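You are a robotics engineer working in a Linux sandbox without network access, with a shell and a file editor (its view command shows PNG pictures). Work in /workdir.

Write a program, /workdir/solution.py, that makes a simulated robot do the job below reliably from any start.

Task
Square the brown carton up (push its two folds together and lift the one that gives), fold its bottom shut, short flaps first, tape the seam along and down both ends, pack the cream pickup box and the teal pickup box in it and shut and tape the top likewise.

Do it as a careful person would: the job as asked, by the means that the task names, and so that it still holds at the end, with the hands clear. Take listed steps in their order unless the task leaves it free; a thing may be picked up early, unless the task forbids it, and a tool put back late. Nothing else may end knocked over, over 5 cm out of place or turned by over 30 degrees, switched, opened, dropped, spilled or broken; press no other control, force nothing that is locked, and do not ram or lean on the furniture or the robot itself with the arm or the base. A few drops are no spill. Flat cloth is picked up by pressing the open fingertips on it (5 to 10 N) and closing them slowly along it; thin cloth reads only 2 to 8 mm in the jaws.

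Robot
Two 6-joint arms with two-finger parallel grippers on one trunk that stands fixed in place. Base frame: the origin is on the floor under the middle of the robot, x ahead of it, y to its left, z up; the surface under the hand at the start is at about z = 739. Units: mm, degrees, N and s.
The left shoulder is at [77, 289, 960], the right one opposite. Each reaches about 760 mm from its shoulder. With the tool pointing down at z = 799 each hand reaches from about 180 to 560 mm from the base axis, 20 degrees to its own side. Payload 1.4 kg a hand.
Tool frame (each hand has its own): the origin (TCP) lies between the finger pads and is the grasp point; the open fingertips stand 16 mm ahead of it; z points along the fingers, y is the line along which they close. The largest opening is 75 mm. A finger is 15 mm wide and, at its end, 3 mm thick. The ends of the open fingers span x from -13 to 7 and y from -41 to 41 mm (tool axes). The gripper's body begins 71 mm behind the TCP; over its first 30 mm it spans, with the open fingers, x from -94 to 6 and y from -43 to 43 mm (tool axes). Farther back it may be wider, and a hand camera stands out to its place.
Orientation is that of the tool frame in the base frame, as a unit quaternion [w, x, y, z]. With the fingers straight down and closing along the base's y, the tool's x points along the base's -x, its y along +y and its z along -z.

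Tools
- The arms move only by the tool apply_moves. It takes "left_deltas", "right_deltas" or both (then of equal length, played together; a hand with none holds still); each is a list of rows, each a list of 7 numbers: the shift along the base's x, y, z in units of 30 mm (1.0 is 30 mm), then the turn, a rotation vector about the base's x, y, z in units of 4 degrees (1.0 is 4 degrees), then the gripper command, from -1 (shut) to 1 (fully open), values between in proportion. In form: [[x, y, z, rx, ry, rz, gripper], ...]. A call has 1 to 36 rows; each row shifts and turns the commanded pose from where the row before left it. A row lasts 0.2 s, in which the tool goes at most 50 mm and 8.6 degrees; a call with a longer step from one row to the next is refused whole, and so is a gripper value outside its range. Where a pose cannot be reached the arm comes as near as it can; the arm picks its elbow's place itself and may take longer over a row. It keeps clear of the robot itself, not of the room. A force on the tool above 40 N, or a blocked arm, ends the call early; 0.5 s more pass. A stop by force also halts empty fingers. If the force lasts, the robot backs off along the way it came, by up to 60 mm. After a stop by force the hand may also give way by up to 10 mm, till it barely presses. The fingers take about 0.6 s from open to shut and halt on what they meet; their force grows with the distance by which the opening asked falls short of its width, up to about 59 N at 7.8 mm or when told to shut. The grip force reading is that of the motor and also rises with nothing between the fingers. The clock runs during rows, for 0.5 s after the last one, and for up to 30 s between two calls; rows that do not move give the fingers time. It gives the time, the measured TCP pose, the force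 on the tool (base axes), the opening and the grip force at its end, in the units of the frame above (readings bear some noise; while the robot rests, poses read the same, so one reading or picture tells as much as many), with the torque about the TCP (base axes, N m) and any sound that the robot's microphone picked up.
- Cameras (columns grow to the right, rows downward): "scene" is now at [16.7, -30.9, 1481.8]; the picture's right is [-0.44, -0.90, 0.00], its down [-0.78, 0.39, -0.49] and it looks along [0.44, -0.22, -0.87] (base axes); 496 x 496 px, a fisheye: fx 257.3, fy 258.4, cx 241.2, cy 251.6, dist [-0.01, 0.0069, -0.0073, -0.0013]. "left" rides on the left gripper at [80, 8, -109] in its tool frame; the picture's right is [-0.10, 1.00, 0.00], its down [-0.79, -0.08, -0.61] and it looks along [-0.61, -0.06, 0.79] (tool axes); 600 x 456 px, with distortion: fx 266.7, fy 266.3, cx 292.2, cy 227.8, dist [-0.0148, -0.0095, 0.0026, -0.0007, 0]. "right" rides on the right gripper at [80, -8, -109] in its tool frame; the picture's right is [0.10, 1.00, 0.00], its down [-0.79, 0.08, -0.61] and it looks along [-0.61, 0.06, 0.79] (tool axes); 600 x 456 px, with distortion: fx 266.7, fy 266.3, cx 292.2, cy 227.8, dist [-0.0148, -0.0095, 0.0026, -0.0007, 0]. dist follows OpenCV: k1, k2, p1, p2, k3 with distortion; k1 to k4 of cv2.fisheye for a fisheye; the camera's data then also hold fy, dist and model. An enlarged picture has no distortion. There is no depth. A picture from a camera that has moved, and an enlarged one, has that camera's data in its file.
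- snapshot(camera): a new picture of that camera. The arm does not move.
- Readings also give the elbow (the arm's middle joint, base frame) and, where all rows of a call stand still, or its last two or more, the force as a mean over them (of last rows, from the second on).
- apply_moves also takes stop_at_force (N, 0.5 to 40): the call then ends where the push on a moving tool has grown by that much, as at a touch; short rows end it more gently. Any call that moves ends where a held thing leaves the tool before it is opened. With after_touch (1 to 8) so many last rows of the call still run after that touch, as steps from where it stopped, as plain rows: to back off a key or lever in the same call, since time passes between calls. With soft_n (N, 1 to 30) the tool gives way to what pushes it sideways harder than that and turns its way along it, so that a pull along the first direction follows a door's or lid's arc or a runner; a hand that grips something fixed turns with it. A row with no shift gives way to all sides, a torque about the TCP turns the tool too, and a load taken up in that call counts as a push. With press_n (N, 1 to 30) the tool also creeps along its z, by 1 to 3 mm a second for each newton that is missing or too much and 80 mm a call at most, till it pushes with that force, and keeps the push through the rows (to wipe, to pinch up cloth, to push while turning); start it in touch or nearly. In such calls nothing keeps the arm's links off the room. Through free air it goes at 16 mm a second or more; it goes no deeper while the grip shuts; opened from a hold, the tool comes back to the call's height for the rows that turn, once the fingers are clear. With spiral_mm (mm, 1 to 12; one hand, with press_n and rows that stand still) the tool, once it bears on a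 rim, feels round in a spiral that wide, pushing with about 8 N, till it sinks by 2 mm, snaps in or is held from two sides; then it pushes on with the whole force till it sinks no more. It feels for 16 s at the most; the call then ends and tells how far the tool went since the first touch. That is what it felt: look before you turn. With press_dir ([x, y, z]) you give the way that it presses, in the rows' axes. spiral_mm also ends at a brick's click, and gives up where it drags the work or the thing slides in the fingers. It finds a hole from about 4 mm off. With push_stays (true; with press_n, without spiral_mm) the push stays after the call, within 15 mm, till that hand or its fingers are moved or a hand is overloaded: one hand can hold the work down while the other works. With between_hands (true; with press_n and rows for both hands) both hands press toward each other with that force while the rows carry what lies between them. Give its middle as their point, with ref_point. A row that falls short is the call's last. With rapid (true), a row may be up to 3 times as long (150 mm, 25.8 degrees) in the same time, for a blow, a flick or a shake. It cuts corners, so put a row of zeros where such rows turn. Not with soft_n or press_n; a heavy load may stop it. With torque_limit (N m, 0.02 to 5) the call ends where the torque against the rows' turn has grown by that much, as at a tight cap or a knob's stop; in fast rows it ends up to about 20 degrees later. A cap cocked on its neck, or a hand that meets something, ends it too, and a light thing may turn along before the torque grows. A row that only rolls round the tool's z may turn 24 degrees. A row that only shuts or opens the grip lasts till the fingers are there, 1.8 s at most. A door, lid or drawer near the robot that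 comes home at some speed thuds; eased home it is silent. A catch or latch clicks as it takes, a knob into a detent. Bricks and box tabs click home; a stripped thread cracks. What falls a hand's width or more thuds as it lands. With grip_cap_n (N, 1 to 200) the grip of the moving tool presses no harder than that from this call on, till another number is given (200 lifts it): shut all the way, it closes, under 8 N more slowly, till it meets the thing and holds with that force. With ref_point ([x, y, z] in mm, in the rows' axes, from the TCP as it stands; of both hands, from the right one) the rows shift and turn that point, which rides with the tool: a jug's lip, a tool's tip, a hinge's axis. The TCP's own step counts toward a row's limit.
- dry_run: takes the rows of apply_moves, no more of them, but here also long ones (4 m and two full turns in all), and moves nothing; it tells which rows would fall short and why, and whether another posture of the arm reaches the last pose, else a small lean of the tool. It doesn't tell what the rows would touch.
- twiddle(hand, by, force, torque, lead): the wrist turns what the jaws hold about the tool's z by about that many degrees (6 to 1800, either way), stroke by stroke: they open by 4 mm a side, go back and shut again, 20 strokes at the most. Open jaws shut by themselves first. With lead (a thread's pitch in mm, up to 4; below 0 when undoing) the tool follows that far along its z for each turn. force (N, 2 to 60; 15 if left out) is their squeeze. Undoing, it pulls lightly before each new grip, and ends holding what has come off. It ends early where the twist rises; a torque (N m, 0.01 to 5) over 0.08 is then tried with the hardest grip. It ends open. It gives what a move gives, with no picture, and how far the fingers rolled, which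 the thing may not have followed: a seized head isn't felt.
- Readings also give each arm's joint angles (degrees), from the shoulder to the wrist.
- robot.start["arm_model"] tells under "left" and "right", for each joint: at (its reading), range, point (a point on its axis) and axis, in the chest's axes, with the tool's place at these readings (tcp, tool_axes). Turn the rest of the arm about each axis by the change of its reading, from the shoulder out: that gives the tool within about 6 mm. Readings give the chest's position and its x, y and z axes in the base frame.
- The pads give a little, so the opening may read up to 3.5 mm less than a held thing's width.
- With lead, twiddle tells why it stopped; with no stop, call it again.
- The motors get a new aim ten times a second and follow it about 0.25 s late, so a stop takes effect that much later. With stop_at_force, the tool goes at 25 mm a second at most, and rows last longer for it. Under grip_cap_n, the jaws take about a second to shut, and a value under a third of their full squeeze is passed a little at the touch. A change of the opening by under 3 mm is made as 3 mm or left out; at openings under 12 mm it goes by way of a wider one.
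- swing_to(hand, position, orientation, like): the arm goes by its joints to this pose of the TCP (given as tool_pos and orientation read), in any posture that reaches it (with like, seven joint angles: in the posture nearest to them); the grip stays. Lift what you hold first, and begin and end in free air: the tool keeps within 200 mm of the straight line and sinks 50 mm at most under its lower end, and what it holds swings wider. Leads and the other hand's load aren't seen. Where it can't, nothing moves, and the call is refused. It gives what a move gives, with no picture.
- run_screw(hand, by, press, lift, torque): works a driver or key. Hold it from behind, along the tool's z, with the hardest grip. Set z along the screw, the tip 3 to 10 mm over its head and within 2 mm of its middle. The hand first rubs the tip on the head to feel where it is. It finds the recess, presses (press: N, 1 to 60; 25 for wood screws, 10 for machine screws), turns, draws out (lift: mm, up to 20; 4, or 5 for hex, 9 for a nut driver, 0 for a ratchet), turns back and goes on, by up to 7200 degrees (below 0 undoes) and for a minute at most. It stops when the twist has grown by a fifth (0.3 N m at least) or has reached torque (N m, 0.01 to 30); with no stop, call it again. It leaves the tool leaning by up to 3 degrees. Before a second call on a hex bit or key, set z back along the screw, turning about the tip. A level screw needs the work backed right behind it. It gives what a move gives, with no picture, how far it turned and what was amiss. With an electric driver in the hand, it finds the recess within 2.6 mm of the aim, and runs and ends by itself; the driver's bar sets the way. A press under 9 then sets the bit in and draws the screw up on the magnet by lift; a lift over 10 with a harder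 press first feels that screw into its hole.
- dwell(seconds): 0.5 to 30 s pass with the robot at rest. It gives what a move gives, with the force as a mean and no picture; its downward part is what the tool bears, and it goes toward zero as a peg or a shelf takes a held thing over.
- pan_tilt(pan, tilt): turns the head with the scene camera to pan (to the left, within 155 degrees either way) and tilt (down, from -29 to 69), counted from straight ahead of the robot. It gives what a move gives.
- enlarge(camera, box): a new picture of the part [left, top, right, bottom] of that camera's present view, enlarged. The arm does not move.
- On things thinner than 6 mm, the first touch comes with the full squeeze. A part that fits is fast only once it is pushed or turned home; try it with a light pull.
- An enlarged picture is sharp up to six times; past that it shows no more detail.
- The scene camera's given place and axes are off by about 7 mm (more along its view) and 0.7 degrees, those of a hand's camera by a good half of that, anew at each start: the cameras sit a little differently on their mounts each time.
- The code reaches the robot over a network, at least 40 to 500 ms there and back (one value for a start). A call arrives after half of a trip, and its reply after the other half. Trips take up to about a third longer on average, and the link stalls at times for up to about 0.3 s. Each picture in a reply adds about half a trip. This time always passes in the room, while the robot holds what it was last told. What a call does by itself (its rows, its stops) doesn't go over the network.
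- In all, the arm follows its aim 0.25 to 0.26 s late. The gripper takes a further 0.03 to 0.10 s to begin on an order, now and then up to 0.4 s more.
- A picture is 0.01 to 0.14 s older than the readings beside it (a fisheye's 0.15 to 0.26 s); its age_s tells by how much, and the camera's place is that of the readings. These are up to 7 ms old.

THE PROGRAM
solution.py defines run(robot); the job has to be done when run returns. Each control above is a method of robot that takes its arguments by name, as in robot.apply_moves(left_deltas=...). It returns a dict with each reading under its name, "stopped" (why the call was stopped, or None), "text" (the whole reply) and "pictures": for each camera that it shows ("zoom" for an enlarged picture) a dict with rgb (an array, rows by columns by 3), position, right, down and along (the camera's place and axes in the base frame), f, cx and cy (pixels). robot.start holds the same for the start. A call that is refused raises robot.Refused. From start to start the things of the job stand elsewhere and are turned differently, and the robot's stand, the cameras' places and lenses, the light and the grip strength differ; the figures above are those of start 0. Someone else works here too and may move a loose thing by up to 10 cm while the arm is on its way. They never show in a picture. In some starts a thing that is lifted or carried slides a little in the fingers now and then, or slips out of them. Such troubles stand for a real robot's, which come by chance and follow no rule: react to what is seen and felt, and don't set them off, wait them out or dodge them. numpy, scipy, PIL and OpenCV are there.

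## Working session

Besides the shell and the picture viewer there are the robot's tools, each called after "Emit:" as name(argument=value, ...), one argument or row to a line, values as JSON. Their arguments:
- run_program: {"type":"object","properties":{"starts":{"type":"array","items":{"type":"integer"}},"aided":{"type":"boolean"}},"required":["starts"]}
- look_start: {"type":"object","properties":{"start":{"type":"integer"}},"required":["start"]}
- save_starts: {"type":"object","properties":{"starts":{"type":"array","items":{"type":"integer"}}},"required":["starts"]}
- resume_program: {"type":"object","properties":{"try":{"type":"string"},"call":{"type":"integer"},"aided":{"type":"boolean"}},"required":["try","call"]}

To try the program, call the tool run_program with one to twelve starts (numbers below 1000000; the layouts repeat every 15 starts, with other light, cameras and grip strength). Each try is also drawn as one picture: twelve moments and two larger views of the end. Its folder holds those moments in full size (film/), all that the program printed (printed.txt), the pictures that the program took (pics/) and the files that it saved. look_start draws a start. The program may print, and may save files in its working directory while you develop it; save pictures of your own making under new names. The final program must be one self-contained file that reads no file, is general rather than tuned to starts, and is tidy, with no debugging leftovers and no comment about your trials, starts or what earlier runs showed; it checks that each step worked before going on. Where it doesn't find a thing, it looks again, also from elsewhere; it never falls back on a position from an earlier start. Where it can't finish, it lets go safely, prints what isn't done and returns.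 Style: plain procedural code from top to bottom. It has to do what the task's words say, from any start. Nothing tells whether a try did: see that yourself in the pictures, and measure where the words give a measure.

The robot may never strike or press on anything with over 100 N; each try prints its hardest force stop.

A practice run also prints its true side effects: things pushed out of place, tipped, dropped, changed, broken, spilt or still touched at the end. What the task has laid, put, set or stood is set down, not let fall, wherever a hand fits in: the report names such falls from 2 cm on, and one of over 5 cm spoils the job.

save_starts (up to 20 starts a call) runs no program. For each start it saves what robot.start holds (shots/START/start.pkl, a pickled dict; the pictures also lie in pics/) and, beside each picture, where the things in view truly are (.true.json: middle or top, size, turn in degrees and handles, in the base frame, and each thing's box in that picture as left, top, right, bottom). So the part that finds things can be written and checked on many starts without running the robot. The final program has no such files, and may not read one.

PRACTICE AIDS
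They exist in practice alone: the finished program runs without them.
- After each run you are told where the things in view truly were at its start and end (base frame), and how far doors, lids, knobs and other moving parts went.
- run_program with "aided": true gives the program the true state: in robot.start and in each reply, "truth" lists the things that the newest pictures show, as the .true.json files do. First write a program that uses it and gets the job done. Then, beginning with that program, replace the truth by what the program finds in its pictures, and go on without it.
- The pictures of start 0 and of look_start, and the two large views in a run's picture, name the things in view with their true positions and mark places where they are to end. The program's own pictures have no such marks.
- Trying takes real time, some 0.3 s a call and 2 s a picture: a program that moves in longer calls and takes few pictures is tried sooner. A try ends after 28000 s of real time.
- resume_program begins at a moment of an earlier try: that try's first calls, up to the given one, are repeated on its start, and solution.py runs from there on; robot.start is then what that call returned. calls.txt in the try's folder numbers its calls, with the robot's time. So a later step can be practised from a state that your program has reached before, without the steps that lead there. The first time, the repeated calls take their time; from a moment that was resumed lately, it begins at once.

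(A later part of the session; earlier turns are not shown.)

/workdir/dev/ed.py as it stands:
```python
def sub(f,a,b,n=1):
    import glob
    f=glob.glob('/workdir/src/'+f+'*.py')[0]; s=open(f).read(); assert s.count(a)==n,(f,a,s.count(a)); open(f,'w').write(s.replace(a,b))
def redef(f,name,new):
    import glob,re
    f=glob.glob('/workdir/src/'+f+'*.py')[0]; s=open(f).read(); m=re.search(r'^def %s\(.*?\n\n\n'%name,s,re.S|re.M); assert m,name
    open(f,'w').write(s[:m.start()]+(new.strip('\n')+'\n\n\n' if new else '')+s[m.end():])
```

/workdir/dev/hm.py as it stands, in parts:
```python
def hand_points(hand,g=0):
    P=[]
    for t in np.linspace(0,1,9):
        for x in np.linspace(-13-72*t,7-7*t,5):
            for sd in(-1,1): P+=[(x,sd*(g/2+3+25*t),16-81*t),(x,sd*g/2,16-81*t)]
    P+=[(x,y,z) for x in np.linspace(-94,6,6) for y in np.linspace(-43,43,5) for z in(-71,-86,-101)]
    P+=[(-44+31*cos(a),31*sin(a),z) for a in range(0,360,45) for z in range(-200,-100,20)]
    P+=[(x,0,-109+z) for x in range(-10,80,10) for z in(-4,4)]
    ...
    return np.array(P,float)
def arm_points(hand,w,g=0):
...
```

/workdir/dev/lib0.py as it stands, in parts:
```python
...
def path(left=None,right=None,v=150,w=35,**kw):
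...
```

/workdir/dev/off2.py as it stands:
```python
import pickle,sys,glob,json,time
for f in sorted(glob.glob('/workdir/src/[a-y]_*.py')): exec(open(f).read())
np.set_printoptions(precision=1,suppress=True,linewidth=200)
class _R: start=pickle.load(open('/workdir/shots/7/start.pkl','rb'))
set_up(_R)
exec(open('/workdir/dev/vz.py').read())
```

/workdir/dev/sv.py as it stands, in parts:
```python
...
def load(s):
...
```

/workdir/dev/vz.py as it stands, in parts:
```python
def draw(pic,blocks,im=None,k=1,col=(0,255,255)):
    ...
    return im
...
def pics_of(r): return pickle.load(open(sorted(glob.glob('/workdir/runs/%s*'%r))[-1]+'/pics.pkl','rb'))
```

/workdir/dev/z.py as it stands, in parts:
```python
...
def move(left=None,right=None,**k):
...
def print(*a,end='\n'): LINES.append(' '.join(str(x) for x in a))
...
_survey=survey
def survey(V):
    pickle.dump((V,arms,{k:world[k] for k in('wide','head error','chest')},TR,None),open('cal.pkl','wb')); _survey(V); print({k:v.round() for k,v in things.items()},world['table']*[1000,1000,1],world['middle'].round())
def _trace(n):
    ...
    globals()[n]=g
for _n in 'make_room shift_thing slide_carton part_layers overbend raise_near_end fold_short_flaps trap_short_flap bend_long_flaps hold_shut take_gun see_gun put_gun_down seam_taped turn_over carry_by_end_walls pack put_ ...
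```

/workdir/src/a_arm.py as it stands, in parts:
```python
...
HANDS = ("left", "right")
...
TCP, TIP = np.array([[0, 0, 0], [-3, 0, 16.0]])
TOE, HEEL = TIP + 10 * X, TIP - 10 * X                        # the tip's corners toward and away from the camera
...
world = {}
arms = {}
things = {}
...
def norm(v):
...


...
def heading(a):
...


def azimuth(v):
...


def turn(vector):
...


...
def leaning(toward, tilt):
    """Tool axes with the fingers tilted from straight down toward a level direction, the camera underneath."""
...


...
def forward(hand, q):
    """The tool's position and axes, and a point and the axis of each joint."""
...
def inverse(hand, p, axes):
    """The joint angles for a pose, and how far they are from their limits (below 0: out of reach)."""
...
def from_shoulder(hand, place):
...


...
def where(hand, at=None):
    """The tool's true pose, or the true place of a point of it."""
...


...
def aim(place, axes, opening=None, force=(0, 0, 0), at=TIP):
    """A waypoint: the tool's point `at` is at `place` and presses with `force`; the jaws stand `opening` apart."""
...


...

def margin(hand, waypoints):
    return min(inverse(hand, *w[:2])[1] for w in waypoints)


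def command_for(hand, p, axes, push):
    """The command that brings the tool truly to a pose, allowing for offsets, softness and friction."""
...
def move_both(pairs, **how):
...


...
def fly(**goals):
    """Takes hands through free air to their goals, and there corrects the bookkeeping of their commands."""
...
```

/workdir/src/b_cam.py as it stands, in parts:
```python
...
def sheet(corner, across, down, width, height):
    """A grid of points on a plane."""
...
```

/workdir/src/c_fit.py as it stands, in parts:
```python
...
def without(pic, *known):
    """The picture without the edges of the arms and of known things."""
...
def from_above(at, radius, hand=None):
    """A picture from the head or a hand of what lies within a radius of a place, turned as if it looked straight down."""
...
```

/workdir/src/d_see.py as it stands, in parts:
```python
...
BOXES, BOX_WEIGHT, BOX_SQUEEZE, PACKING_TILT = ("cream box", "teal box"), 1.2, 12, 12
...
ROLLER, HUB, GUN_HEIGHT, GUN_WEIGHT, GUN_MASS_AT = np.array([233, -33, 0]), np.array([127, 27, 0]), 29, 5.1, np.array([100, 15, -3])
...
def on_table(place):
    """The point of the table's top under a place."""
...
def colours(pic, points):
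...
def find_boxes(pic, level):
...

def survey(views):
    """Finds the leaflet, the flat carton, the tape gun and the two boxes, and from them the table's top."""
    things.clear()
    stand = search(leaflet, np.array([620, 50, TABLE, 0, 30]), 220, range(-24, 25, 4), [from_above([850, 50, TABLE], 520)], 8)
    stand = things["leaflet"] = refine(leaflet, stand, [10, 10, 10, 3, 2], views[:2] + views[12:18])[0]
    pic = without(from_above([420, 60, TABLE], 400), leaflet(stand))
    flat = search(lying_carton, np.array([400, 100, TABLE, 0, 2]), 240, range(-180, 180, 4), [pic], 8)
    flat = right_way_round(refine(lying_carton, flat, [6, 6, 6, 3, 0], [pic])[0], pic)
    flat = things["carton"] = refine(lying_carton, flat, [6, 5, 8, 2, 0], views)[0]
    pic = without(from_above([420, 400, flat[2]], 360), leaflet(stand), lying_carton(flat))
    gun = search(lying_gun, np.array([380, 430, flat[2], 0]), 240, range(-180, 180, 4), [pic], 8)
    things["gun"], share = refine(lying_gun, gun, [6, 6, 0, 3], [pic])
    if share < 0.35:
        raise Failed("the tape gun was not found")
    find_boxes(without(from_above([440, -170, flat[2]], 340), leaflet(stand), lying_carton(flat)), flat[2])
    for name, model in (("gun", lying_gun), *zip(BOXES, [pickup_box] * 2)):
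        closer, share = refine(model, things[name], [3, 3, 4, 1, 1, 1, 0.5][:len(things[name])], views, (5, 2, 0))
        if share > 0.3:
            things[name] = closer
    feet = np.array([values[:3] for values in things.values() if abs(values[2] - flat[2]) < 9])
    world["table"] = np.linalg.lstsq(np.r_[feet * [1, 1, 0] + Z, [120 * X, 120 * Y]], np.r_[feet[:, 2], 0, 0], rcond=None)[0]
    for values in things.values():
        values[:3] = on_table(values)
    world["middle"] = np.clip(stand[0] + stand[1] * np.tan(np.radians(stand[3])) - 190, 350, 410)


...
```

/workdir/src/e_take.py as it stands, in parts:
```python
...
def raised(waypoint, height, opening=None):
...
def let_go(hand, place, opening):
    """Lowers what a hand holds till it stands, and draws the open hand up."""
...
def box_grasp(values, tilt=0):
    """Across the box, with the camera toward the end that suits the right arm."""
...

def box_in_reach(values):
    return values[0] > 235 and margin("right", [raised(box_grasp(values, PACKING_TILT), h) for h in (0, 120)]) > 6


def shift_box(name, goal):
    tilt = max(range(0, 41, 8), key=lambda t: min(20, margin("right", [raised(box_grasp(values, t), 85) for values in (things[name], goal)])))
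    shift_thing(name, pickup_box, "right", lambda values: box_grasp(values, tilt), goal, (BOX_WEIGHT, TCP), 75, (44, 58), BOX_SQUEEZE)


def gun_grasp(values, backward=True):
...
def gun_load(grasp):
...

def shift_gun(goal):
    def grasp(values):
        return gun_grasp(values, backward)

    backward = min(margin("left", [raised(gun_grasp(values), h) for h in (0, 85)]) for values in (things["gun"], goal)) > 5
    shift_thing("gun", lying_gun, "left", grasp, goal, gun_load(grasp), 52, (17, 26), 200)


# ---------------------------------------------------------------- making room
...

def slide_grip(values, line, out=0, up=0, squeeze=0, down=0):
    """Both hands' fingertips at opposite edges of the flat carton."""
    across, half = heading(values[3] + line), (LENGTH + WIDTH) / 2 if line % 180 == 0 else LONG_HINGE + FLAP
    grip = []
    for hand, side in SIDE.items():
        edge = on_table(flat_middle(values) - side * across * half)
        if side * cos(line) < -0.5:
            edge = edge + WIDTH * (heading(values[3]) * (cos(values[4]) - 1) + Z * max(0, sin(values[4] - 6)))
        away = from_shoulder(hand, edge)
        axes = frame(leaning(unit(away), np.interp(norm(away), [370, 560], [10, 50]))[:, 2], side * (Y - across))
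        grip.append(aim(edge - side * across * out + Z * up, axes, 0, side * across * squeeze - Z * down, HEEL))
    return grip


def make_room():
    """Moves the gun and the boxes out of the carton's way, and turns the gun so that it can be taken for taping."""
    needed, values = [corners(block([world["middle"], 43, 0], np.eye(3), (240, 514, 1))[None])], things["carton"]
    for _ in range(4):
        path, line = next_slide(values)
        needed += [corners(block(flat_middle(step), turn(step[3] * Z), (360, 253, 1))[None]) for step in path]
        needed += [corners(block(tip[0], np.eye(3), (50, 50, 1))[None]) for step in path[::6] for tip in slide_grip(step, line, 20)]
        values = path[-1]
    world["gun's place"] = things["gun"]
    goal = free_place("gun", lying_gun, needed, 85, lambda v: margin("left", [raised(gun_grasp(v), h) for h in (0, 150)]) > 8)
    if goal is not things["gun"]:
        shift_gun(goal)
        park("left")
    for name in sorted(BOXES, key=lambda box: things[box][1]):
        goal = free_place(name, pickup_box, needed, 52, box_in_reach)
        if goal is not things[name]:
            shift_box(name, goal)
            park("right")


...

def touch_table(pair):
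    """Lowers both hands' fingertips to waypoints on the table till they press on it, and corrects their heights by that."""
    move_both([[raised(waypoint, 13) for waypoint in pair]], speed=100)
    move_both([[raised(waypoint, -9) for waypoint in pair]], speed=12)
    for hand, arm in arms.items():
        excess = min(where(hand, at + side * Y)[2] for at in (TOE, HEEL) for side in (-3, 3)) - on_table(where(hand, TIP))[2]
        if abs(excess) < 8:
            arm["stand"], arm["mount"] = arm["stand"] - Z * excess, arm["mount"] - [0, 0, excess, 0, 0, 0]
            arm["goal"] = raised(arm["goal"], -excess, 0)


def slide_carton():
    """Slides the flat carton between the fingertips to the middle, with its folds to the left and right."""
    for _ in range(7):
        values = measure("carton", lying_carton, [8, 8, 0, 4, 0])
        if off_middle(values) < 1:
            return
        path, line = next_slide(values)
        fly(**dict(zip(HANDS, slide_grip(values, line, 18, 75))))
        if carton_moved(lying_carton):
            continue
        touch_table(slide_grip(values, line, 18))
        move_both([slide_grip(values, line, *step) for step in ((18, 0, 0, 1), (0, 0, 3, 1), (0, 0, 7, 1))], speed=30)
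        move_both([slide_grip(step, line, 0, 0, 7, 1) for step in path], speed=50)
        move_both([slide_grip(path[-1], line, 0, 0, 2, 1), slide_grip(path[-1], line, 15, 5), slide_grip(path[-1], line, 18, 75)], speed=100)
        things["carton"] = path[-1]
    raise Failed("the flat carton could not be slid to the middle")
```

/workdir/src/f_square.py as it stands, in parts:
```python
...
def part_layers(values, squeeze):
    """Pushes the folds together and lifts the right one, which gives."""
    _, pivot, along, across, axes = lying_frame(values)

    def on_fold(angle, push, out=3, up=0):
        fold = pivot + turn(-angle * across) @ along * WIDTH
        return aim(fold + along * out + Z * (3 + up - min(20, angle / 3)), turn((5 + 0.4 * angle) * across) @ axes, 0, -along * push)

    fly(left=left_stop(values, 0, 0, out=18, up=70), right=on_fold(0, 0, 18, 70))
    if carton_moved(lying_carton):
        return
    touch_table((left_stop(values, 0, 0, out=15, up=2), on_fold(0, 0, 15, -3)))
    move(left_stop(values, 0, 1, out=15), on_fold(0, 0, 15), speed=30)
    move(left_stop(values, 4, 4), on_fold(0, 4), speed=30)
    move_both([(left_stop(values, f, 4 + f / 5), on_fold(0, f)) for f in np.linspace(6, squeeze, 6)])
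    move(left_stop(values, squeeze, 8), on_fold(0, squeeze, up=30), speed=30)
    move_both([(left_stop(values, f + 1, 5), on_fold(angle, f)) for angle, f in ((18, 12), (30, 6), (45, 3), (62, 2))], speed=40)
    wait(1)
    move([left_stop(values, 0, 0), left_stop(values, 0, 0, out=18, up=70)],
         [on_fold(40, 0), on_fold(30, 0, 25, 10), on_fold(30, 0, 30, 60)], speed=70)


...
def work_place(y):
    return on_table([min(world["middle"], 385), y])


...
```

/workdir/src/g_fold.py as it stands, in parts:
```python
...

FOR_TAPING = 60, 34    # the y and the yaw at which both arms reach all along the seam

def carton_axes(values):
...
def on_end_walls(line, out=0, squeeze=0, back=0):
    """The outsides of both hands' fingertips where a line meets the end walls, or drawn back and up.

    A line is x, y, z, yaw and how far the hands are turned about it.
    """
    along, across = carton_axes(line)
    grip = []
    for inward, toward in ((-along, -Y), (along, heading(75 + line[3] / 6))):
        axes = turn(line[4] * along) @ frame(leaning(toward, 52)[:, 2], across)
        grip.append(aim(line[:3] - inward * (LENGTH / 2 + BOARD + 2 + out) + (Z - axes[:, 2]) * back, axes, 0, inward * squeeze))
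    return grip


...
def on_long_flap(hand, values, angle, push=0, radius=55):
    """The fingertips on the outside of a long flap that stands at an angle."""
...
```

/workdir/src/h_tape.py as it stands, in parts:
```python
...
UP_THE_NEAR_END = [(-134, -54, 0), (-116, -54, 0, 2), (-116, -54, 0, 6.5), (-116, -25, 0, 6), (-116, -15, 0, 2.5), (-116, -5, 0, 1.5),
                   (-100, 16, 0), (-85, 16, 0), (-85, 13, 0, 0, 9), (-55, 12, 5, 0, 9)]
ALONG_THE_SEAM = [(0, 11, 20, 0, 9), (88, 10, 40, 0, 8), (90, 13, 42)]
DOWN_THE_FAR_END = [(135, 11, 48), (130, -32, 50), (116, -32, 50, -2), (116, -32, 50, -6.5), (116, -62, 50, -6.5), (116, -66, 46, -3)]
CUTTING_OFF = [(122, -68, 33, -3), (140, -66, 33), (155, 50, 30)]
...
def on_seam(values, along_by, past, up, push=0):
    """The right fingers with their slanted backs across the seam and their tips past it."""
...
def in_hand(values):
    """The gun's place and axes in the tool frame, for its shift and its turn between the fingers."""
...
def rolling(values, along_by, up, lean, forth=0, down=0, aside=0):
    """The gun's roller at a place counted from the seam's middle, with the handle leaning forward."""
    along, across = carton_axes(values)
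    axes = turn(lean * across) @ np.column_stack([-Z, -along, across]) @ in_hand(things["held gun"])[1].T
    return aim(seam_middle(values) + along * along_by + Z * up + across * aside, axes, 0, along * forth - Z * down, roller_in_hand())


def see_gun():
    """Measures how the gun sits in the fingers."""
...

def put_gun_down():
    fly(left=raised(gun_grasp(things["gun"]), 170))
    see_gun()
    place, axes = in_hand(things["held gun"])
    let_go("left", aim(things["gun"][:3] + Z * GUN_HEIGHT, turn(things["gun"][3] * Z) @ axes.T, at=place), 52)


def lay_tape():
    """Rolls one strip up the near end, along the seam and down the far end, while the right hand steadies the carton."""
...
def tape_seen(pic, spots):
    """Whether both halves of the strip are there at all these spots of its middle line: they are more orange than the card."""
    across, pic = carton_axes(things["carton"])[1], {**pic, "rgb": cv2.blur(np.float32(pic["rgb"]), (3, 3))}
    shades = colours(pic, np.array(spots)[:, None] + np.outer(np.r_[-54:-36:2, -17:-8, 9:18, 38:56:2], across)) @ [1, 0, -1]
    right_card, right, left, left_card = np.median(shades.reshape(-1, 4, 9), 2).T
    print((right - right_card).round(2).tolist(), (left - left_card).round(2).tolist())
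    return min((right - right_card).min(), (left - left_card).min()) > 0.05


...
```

```bash
cd /workdir/dev; cat > q9.py <<'E'
__name__='x'; exec(open('q8.py').read())
t,a,w,r,th=pickle.load(open('/workdir/runs/071_start2/log2.pkl','rb'))[-1]
things['held gun']=np.zeros(4); arms['left']['load']=gun_load(gun_grasp)
def cmd(h,w): return command_for(h,w[0],w[1],w[3])
def lat(v,steps):
    q=inverse('right',*cmd('right',on_seam(v,10,22,0,17)))[0]; o=[]
    for s in steps: p,A=cmd('left',rolling(v,*s)); o.append(round(from_shoulder('right',p+A@TIP)@heading(q[0]+90)))
    return o
S=[(-134,0,0),(-116,-25,0,6),(-85,13,0,0,9)]
for x in (350,370,390):
  for y,yaw in ((55,34),(60,28),(80,28),(60,22),(80,22),(100,25)):
    o=[]
    for z in (855,785):
        v=np.array([x,y,z,yaw]); Q=[inverse('left',*rolling(v,*s)[:2]) for s in UP_THE_NEAR_END+ALONG_THE_SEAM+DOWN_THE_FAR_END+CUTTING_OFF]
        o+=['elb',round(min(q[0][2] for q in Q[:-1])),round(Q[-1][0][2]),'m',round(min(q[1] for q in Q)),'R',round(margin('right',[on_seam(v,10,42,70),on_seam(v,10,22,0),on_seam(v,-45,22,0)])),'LF',round(min(margin(h,[on_long_flap(h,v,a) for a in(-15,0,20,60,84)]) for h in HANDS)),'|']
    print((x,y,yaw),lat(np.array([x,y,855,yaw]),S),*o)
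arms.update(a); arms['left']['load']=gun_load(gun_grasp); print(lat(np.array([396,51,859,32]),S))
for h in HANDS: arms[h].update(offset=np.zeros(6),stand=np.zeros(3))
print(lat(np.array([396,51,859,32]),S))
E
python3 q9.py
```

```text
(350, 55, 34) [90, 88, 104] elb 78 75 m 17 R 12 LF 20 | elb 88 91 m 17 R 12 LF 9 |
(350, 60, 28) [109, 101, 117] elb 62 62 m 14 R 11 LF 26 | elb 75 80 m 14 R 11 LF 15 |
(350, 80, 28) [115, 105, 121] elb 58 59 m 12 R 9 LF 25 | elb 71 78 m 12 R 9 LF 17 |
(350, 60, 22) [131, 115, 134] elb 38 44 m 11 R 12 LF 23 | elb 58 67 m 11 R 12 LF 23 |
(350, 80, 22) [134, 116, 135] elb 25 38 m 9 R 9 LF 21 | elb 52 64 m 10 R 9 LF 21 |
(350, 100, 25) [129, 115, 131] elb 35 45 m 10 R 7 LF 20 | elb 57 68 m 10 R 7 LF 20 |
(370, 55, 34) [83, 86, 104] elb 70 68 m 17 R 14 LF 23 | elb 81 85 m 17 R 14 LF 13 |
(370, 60, 28) [105, 97, 114] elb 51 52 m 14 R 13 LF 29 | elb 66 73 m 14 R 13 LF 20 |
(370, 80, 28) [111, 100, 118] elb 46 49 m 12 R 11 LF 25 | elb 62 70 m 12 R 11 LF 21 |
(370, 60, 22) [127, 111, 132] elb 21 22 m -7 R 14 LF 23 | elb 44 58 m 11 R 14 LF 23 |
(370, 80, 22) [130, 111, 132] elb 21 21 m -16 R 11 LF 21 | elb 36 55 m 10 R 11 LF 21 |
(370, 100, 25) [125, 108, 129] elb 21 27 m -9 R 9 LF 20 | elb 44 59 m 10 R 9 LF 20 |
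(390, 55, 34) [79, 83, 101] elb 61 59 m 17 R 16 LF 27 | elb 73 78 m 17 R 16 LF 17 |
(390, 60, 28) [101, 92, 111] elb 36 39 m 14 R 14 LF 28 | elb 55 64 m 14 R 15 LF 24 |
(390, 80, 28) [106, 95, 115] elb 26 34 m 10 R 13 LF 25 | elb 51 62 m 12 R 13 LF 25 |
(390, 60, 22) [123, 108, 129] elb 21 21 m -25 R 13 LF 23 | elb 21 46 m -2 R 15 LF 23 |
(390, 80, 22) [125, 108, 129] elb 21 21 m -34 R 11 LF 21 | elb 21 41 m -10 R 13 LF 21 |
(390, 100, 25) [121, 105, 126] elb 21 21 m -26 R 9 LF 20 | elb 21 48 m -1 R 11 LF 20 |
[78, 74, 93]
[88, 87, 102]
```

```bash
cd /workdir/dev; cat > q5.py <<'E'
exec(open('/workdir/dev/off2.py').read())
for run,T in (('071_start0',(132,146)),('071_start1',(112,140)),('071_start2',(150,175))):
  last=0
  for t,a,w,r,th in pickle.load(open('/workdir/runs/%s/log2.pkl'%run,'rb')):
    if T[0]<t<T[1] and t>last:
        world['reply']=r; arms.update(a); last=t; world['table']=w['table']
        if where('left',HEEL)[2]>752: continue
        print(t,*[x for h in HANDS for x in (h[0],np.round(r[h+'_force']),(where(h,HEEL)-Z*on_table(where(h,HEEL))).round(),'g',(a[h]['goal'][0]+a[h]['goal'][1]@HEEL).round()[:2],a[h]['stand'][2].round(1))],'STOP' if r['stopped'] else '')
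  print()
E
python3 q5.py | sed 's/\.\([] ]\)/\1/g;s/  */ /g'
```

```text
137.2 l [ 1 -0 2] [260 253 12] g [261 252] 1.7 r [ 0 0 -0] [ 362 -110 13] g [ 364 -110] 4.1 
140.2 l [1 0 4] [260 256 5] g [260 256] 1.7 r [0 0 0] [ 362 -111 3] g [ 362 -111] 4.1 STOP
142.4 l [-6 12 14] [263 255 0] g [266 235] -2.0 r [-0 -7 6] [356 -90 2] g [359 -92] 2.4 

112.7 l [0 0 1] [386 137 12] g [388 138] 0.3 r [ 1 -0 2] [ 376 -132 12] g [ 377 -131] -0.0 
115.5 l [-3 -2 11] [388 138 6] g [388 138] 0.3 r [-4 -0 12] [ 375 -133 4] g [ 377 -131] -0.0 
117.8 l [-1 9 3] [388 113 2] g [387 120] -3.1 r [ -2 -11 5] [ 374 -125 2] g [ 378 -113] -1.7 
120.7 l [0 0 0] [352 116 3] g [352 116] -3.1 r [0 1 0] [ 366 -132 3] g [ 366 -132] -1.7 STOP
132.7 l [-0 1 1] [536 140 11] g [536 141] -3.1 r [-0 -0 0] [ 272 -130 12] g [ 275 -130] -1.7 
135.4 l [-1 0 2] [537 138 -1] g [536 141] -3.1 r [-5 -1 22] [ 273 -131 5] g [ 275 -130] -1.7 
137.5 l [4 4 4] [528 122 5] g [523 128] -0.6 r [-7 -6 7] [ 282 -120 3] g [ 287 -117] -3.3 

151.3 l [0 7 4] [443 269 2] g [446 270] 6.3 r [ -4 -10 7] [414 -68 6] g [410 -68] 3.0 
155.7 l [-1 10 4] [417 155 4] g [410 148] 6.3 r [ 0 -5 4] [ 423 -181 5] g [ 410 -192] 3.0 
```

```bash
cd /workdir/dev; python3 - <<'E'
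from ed import *
redef('e_','touch_table','''
def touch_table(pair):
    """Lowers both hands' fingertips to waypoints on the table till it stops them, and corrects their heights by that."""
    move_both([[raised(waypoint, 10) for waypoint in pair]], speed=80)
    going = {hand: (waypoint, where(hand)[0][2] - 10) for hand, waypoint in zip(HANDS, pair)}
    for height in range(6, -13, -3):
        move(**{hand: raised(waypoint, height) for hand, (waypoint, _) in going.items()}, speed=12)
        for hand in [hand for hand, (_, level) in going.items() if where(hand)[0][2] - level > height + 3.5]:
            arm, tip = arms[hand], where(hand, lowest(where(hand)[1]))
            excess = np.clip(tip[2] - on_table(tip)[2], -7, 7)
            arm.update(stand=arm["stand"] - Z * excess, mount=arm["mount"] - [0, 0, excess, 0, 0, 0], goal=raised(arm["goal"], -excess, 0))
            del going[hand]
        if not going:
            return
''')
sub('a_','''def margin(''','''def lowest(axes):
    """The lowest corner of the shut fingertips."""
    return min((corner + side * Y for corner in (TOE, HEEL) for side in (-3, 3)), key=lambda corner: axes[2] @ corner)


def leeway(hand, waypoints):
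    """Like margin, but also minding the robot's front beam and the wall on the left."""
    worst = margin(hand, waypoints)
    for p, axes, *_ in waypoints:
        parts = np.array([*forward(hand, inverse(hand, p, axes)[0])[2][3:5], p + axes @ [-50, 0, -86], p + axes @ [80, 0, -109]])
        from_wall = (world["wall"][0] - parts) @ world["wall"][1] - [90, 75, 65, 35]
        worst = min(worst, from_wall.min() / 2, (np.maximum(parts[:, 0] - 150, parts[:, 2] - 925) - [45, 45, 50, 20]).min() / 2)
    return worst


def margin(''')
sub('d_','''def survey(views):''','''def left_edge(pic, level):
    """A point on the table's left edge, where a wall may stand, and the way out across it."""
    lines = []
    for slant in range(-14, 15):
        along, out = heading(slant), heading(slant + 90)
        shades = colours(pic, sheet(np.array([430, 480, level]) - along * 150, out * 2, along * 5, 125, 60))
        steps = np.percentile(norm(shades[:, 4:] - shades[:, :-4]), 40, axis=0)
        lines += [(min(step, 0.4) + step / 50 - i / 1000, [430, 480, level] + out * (2 * i + 4), out) for i, step in enumerate(steps) if step > 0.2]
    return max(lines, key=lambda line: line[0], default=(0, Y * 730, Y))[1:]


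def survey(views):''')
sub('d_','''    find_boxes(without(''','''    world["wall"] = left_edge(pic, flat[2])
    find_boxes(without(''')
sub('e_','[370, 560], [10, 50]','[420, 580], [0, 40]')
sub('e_','''        grip.append(aim(edge - side * across * out + Z * up, axes, 0, side * across * squeeze - Z * down, HEEL))''','''        grip.append(aim(edge - side * across * out + Z * (up + axes[2] @ (HEEL - lowest(axes))), axes, 0, side * across * squeeze, HEEL))''')
sub('e_','squeeze=0, down=0','squeeze=0')
sub('e_','((18, 0, 0, 1), (0, 0, 3, 1), (0, 0, 7, 1))','((18, 2), (0, 2, 3), (0, 1, 7))')
sub('e_','slide_grip(step, line, 0, 0, 7, 1)','slide_grip(step, line, 0, 1, 7)')
sub('e_','slide_grip(path[-1], line, 0, 0, 2, 1), slide_grip(path[-1], line, 15, 5), slide_grip(path[-1], line, 18, 75)]','slide_grip(path[-1], line, *step) for step in ((0, 2, 2), (15, 8), (18, 75))]')
redef('e_','box_in_reach','''
def box_leeway(values, tilt=PACKING_TILT):
    return leeway("right", [raised(box_grasp(values, tilt), height) for height in (0, 100)])
''')
sub('e_','52, box_in_reach)','52, lambda option: box_leeway(option) > 6)')
redef('e_','shift_box','''
def shift_box(name, goal):
    tilt = max((0, 8, -8, 16, -16, 24, 32, 40), key=lambda option: min(15, box_leeway(things[name], option), box_leeway(goal, option)))
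    shift_thing(name, pickup_box, "right", lambda values: box_grasp(values, tilt), goal, (BOX_WEIGHT, TCP), 75, (44, 58), BOX_SQUEEZE)
''')
redef('e_','gun_grasp','''
def gun_grasp(values, way=-1, tilt=15):
    """On the handle, close to the roll and leaning away from it; for taping, the camera is toward the roll."""
    along = heading(values[3])
    return aim(values[:3] + along * (48 if way < 0 else 35) + Z * (GUN_HEIGHT - 8), leaning(way * along, way * tilt), at=TCP)


def gun_leeway(values, *how):
    return leeway("left", [raised(gun_grasp(values, *how), height) for height in (0, 100)])
''')
redef('e_','shift_gun','''
def shift_gun(goal):
    def grasp(values):
        return gun_grasp(values, *how)

    how = max(((-1, 15), (-1, 5), (1, 28), (1, 40)), key=lambda option: min(6, gun_leeway(things["gun"], *option), gun_leeway(goal, *option)))
    shift_thing("gun", lying_gun, "left", grasp, goal, gun_load(grasp), 52, (17, 26), 200)
''')
sub('e_','''needed, 85, lambda v: margin("left", [raised(gun_grasp(v), h) for h in (0, 150)]) > 8)''','''needed, 50, lambda option: gun_leeway(option) > 10)''')
sub('e_','''        shift_gun(goal)
        park("left")
''','''        shift_gun(goal)
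        park("left")
    world["gun's stand"] = goal
''')
redef('h_','put_gun_down','''
def put_gun_down():
    goal = things["gun"] = world["gun's stand"]
    fly(left=raised(gun_grasp(goal), 170))
    see_gun()
    place, axes = in_hand(things["held gun"])
    let_go("left", aim(goal[:3] + Z * GUN_HEIGHT, turn(goal[3] * Z) @ axes.T, at=place), 52)
''')
sub('h_','''    """The gun's roller at a place counted from the seam's middle, with the handle leaning forward."""
    along, across = carton_axes(values)
    axes = turn(lean * across) @ np.column_stack''','''    """The gun's roller at a place counted from the seam's middle. At the near end the handle leans away from the right arm."""
    along, across = carton_axes(values)
    sway = np.interp(along_by, [-110, -85], [7, 0])
    axes = turn(lean * across - sway * along) @ np.column_stack''')
sub('h_','(88, 10, 40, 0, 8), (90, 13, 42)]','(70, 10, 36, 0, 8), (72, 13, 37)]')
sub('h_','DOWN_THE_FAR_END = [(135, 11, 48), (130, -32, 50), (116, -32, 50, -2), (116, -32, 50, -6.5), ','''DOWN_THE_FAR_END = [(72, 10, 37, 0, 8), (100, 10, 42, 0, 7), (112, 12, 45), (132, 10, 48), (128, -30, 50), (116, -32, 50, -2),
                    (116, -32, 50, -6.5), ''')
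sub('g_','FOR_TAPING = 60, 34','FOR_TAPING = 62, 31')
sub('f_','min(world["middle"], 385)','min(world["middle"], 375)')
sub('g_','+ (Z - axes[:, 2]) * back, axes','+ (Z * (line[2] < on_table(line)[2] + 90) - axes[:, 2]) * back, axes')
sub('h_','''    print((right - right_card).round(2).tolist(), (left - left_card).round(2).tolist())
''','''    print("tape", (np.minimum(right - right_card, left - left_card) * 10).round().astype(int))
''')
s=open('z.py').read()
s=s.replace("_survey(V); print(","_survey(V); look(np.array([400,100,740.]),720); print(").replace("world['middle'].round())","world['middle'].round(),world['wall'])")
s=s.replace("print({k:v.round() for k,v in things.items()},","print(*[v[:4].astype(int) for k,v in things.items()],")
open('z.py','w').write(s)
E
cat > q7.py <<'E'
exec(open('/workdir/dev/off2.py').read())
o=[]
for r in sys.argv[1:]:
    P=pics_of(r); t,a,w,rep,th=[l for l in pickle.load(open('/workdir/runs/%s/log2.pkl'%r,'rb')) if 'table' in l[2]][0]; world.update(w); things.update(th)
    H=[p for p in P if p['by']=='from_above']; W=[p for p in P if p['by']=='survey']
    look=lambda at,rad:W[0] if W else H[2] if at[1]>200 else H[3]
    world['wall']=left_edge(from_above([420,400,w['table'][2]],360),w['table'][2]); pic=from_above([400,130,740],620); im=pic['rgb'].copy(); out=[]
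    def shift_thing(name,model,hand,grasp,goal,*a):
        out.extend([name[:4],things[name][[0,1,3]].astype(int),goal[[0,1,3]].astype(int),[round(leeway(hand,[raised(grasp(v),h) for h in (0,85)])) for v in (things[name],goal)]]); things[name]=goal; draw(pic,model(goal),im)
    park=lambda *a:0
    try: make_room()
    except Failed as e: out.append(e)
    print(r,world['wall'][0][1].round(),round(azimuth(world['wall'][1])-90),*out); o.append(im[120:440])
o+=[o[0]*0]*(-len(o)%3); cv2.imwrite('/workdir/m.png',np.vstack([np.hstack(o[i:i+3]) for i in range(0,len(o),3)])[:,:,::-1])
E
python3 q7.py 071_start{0,1,2,3}
```

```text
071_start0 566.0 -1 there is no room to put the gun aside
071_start1 546.0 -5 gun [338 395 -38] [520 395 -58] [37, 19]
071_start2 494.0 3 gun [355 499   7] [567 348  77] [-41, 31] crea [ 411 -251   -9] [ 411 -293   -9] [31, 32] teal [ 464 -114    0] [ 549 -254    0] [42, 35]
071_start3 581.0 6 gun [253 444 -16] [253 335  73] [0, 18] crea [ 492 -202  -42] [ 558 -269  -42] [37, 28]
```

```bash
cd /workdir; ls; ls src dev | head -120; wc -c src/*
```

```text
__pycache__
dev
m.png
pics
runs
shots
solution.py
src
start0
summ.py
dev:
F.pkl
L.sh
R7.pkl
_res.py
ba0.py
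ba1.py
ba2.py
ba3.py
ba4.py
ba5.py
ba6.py
ba7.py
cam.py
crop.py
dbg.py
dry.py
e.py
e1.py
e2.py
e3.py
e4.py
e5.py
e6.py
e7.py
e8.py
e9.py
ed.py
f1.py
f10.py
f11.py
f12.py
f2.py
f3.py
f4.py
f5.py
f6.py
f7.py
f8.py
f9.py
fake.py
fake2.py
fall.py
fl.py
g0.py
gen.py
gt.py
gun.py
hm.py
ika.py
kin.py
last.sh
lg.py
lg2.py
lg3.py
lib0.py
ln.sh
longflaps.py
m2.py
m3.py
mk.sh
mk2.sh
mont.py
off.py
off2.py
ov.py
q1.py
q2.py
q3.py
q4.py
q5.py
q6.py
q7.py
q8.py
q9.py
res.py
res2.py
scan.py
scan2.py
scan3.py
shortflaps.py
sq.py
standup.py
sv.py
sw.py
sw2.py
t1.py
t2.py
t3.py
t4.py
t4b.py
t5.py
t6.py
t7.py
t8.py
tp.py
vz.py
z.py

src:
a_arm.py
b_cam.py
c_fit.py
d_see.py
e_take.py
f_square.py
g_fold.py
h_tape.py
i_pack.py
j_run.py
13488 src/a_arm.py
 9204 src/b_cam.py
 6912 src/c_fit.py
11797 src/d_see.py
10651 src/e_take.py
 5708 src/f_square.py
 9531 src/g_fold.py
 6453 src/h_tape.py
 3761 src/i_pack.py
 1626 src/j_run.py
79131 total
```

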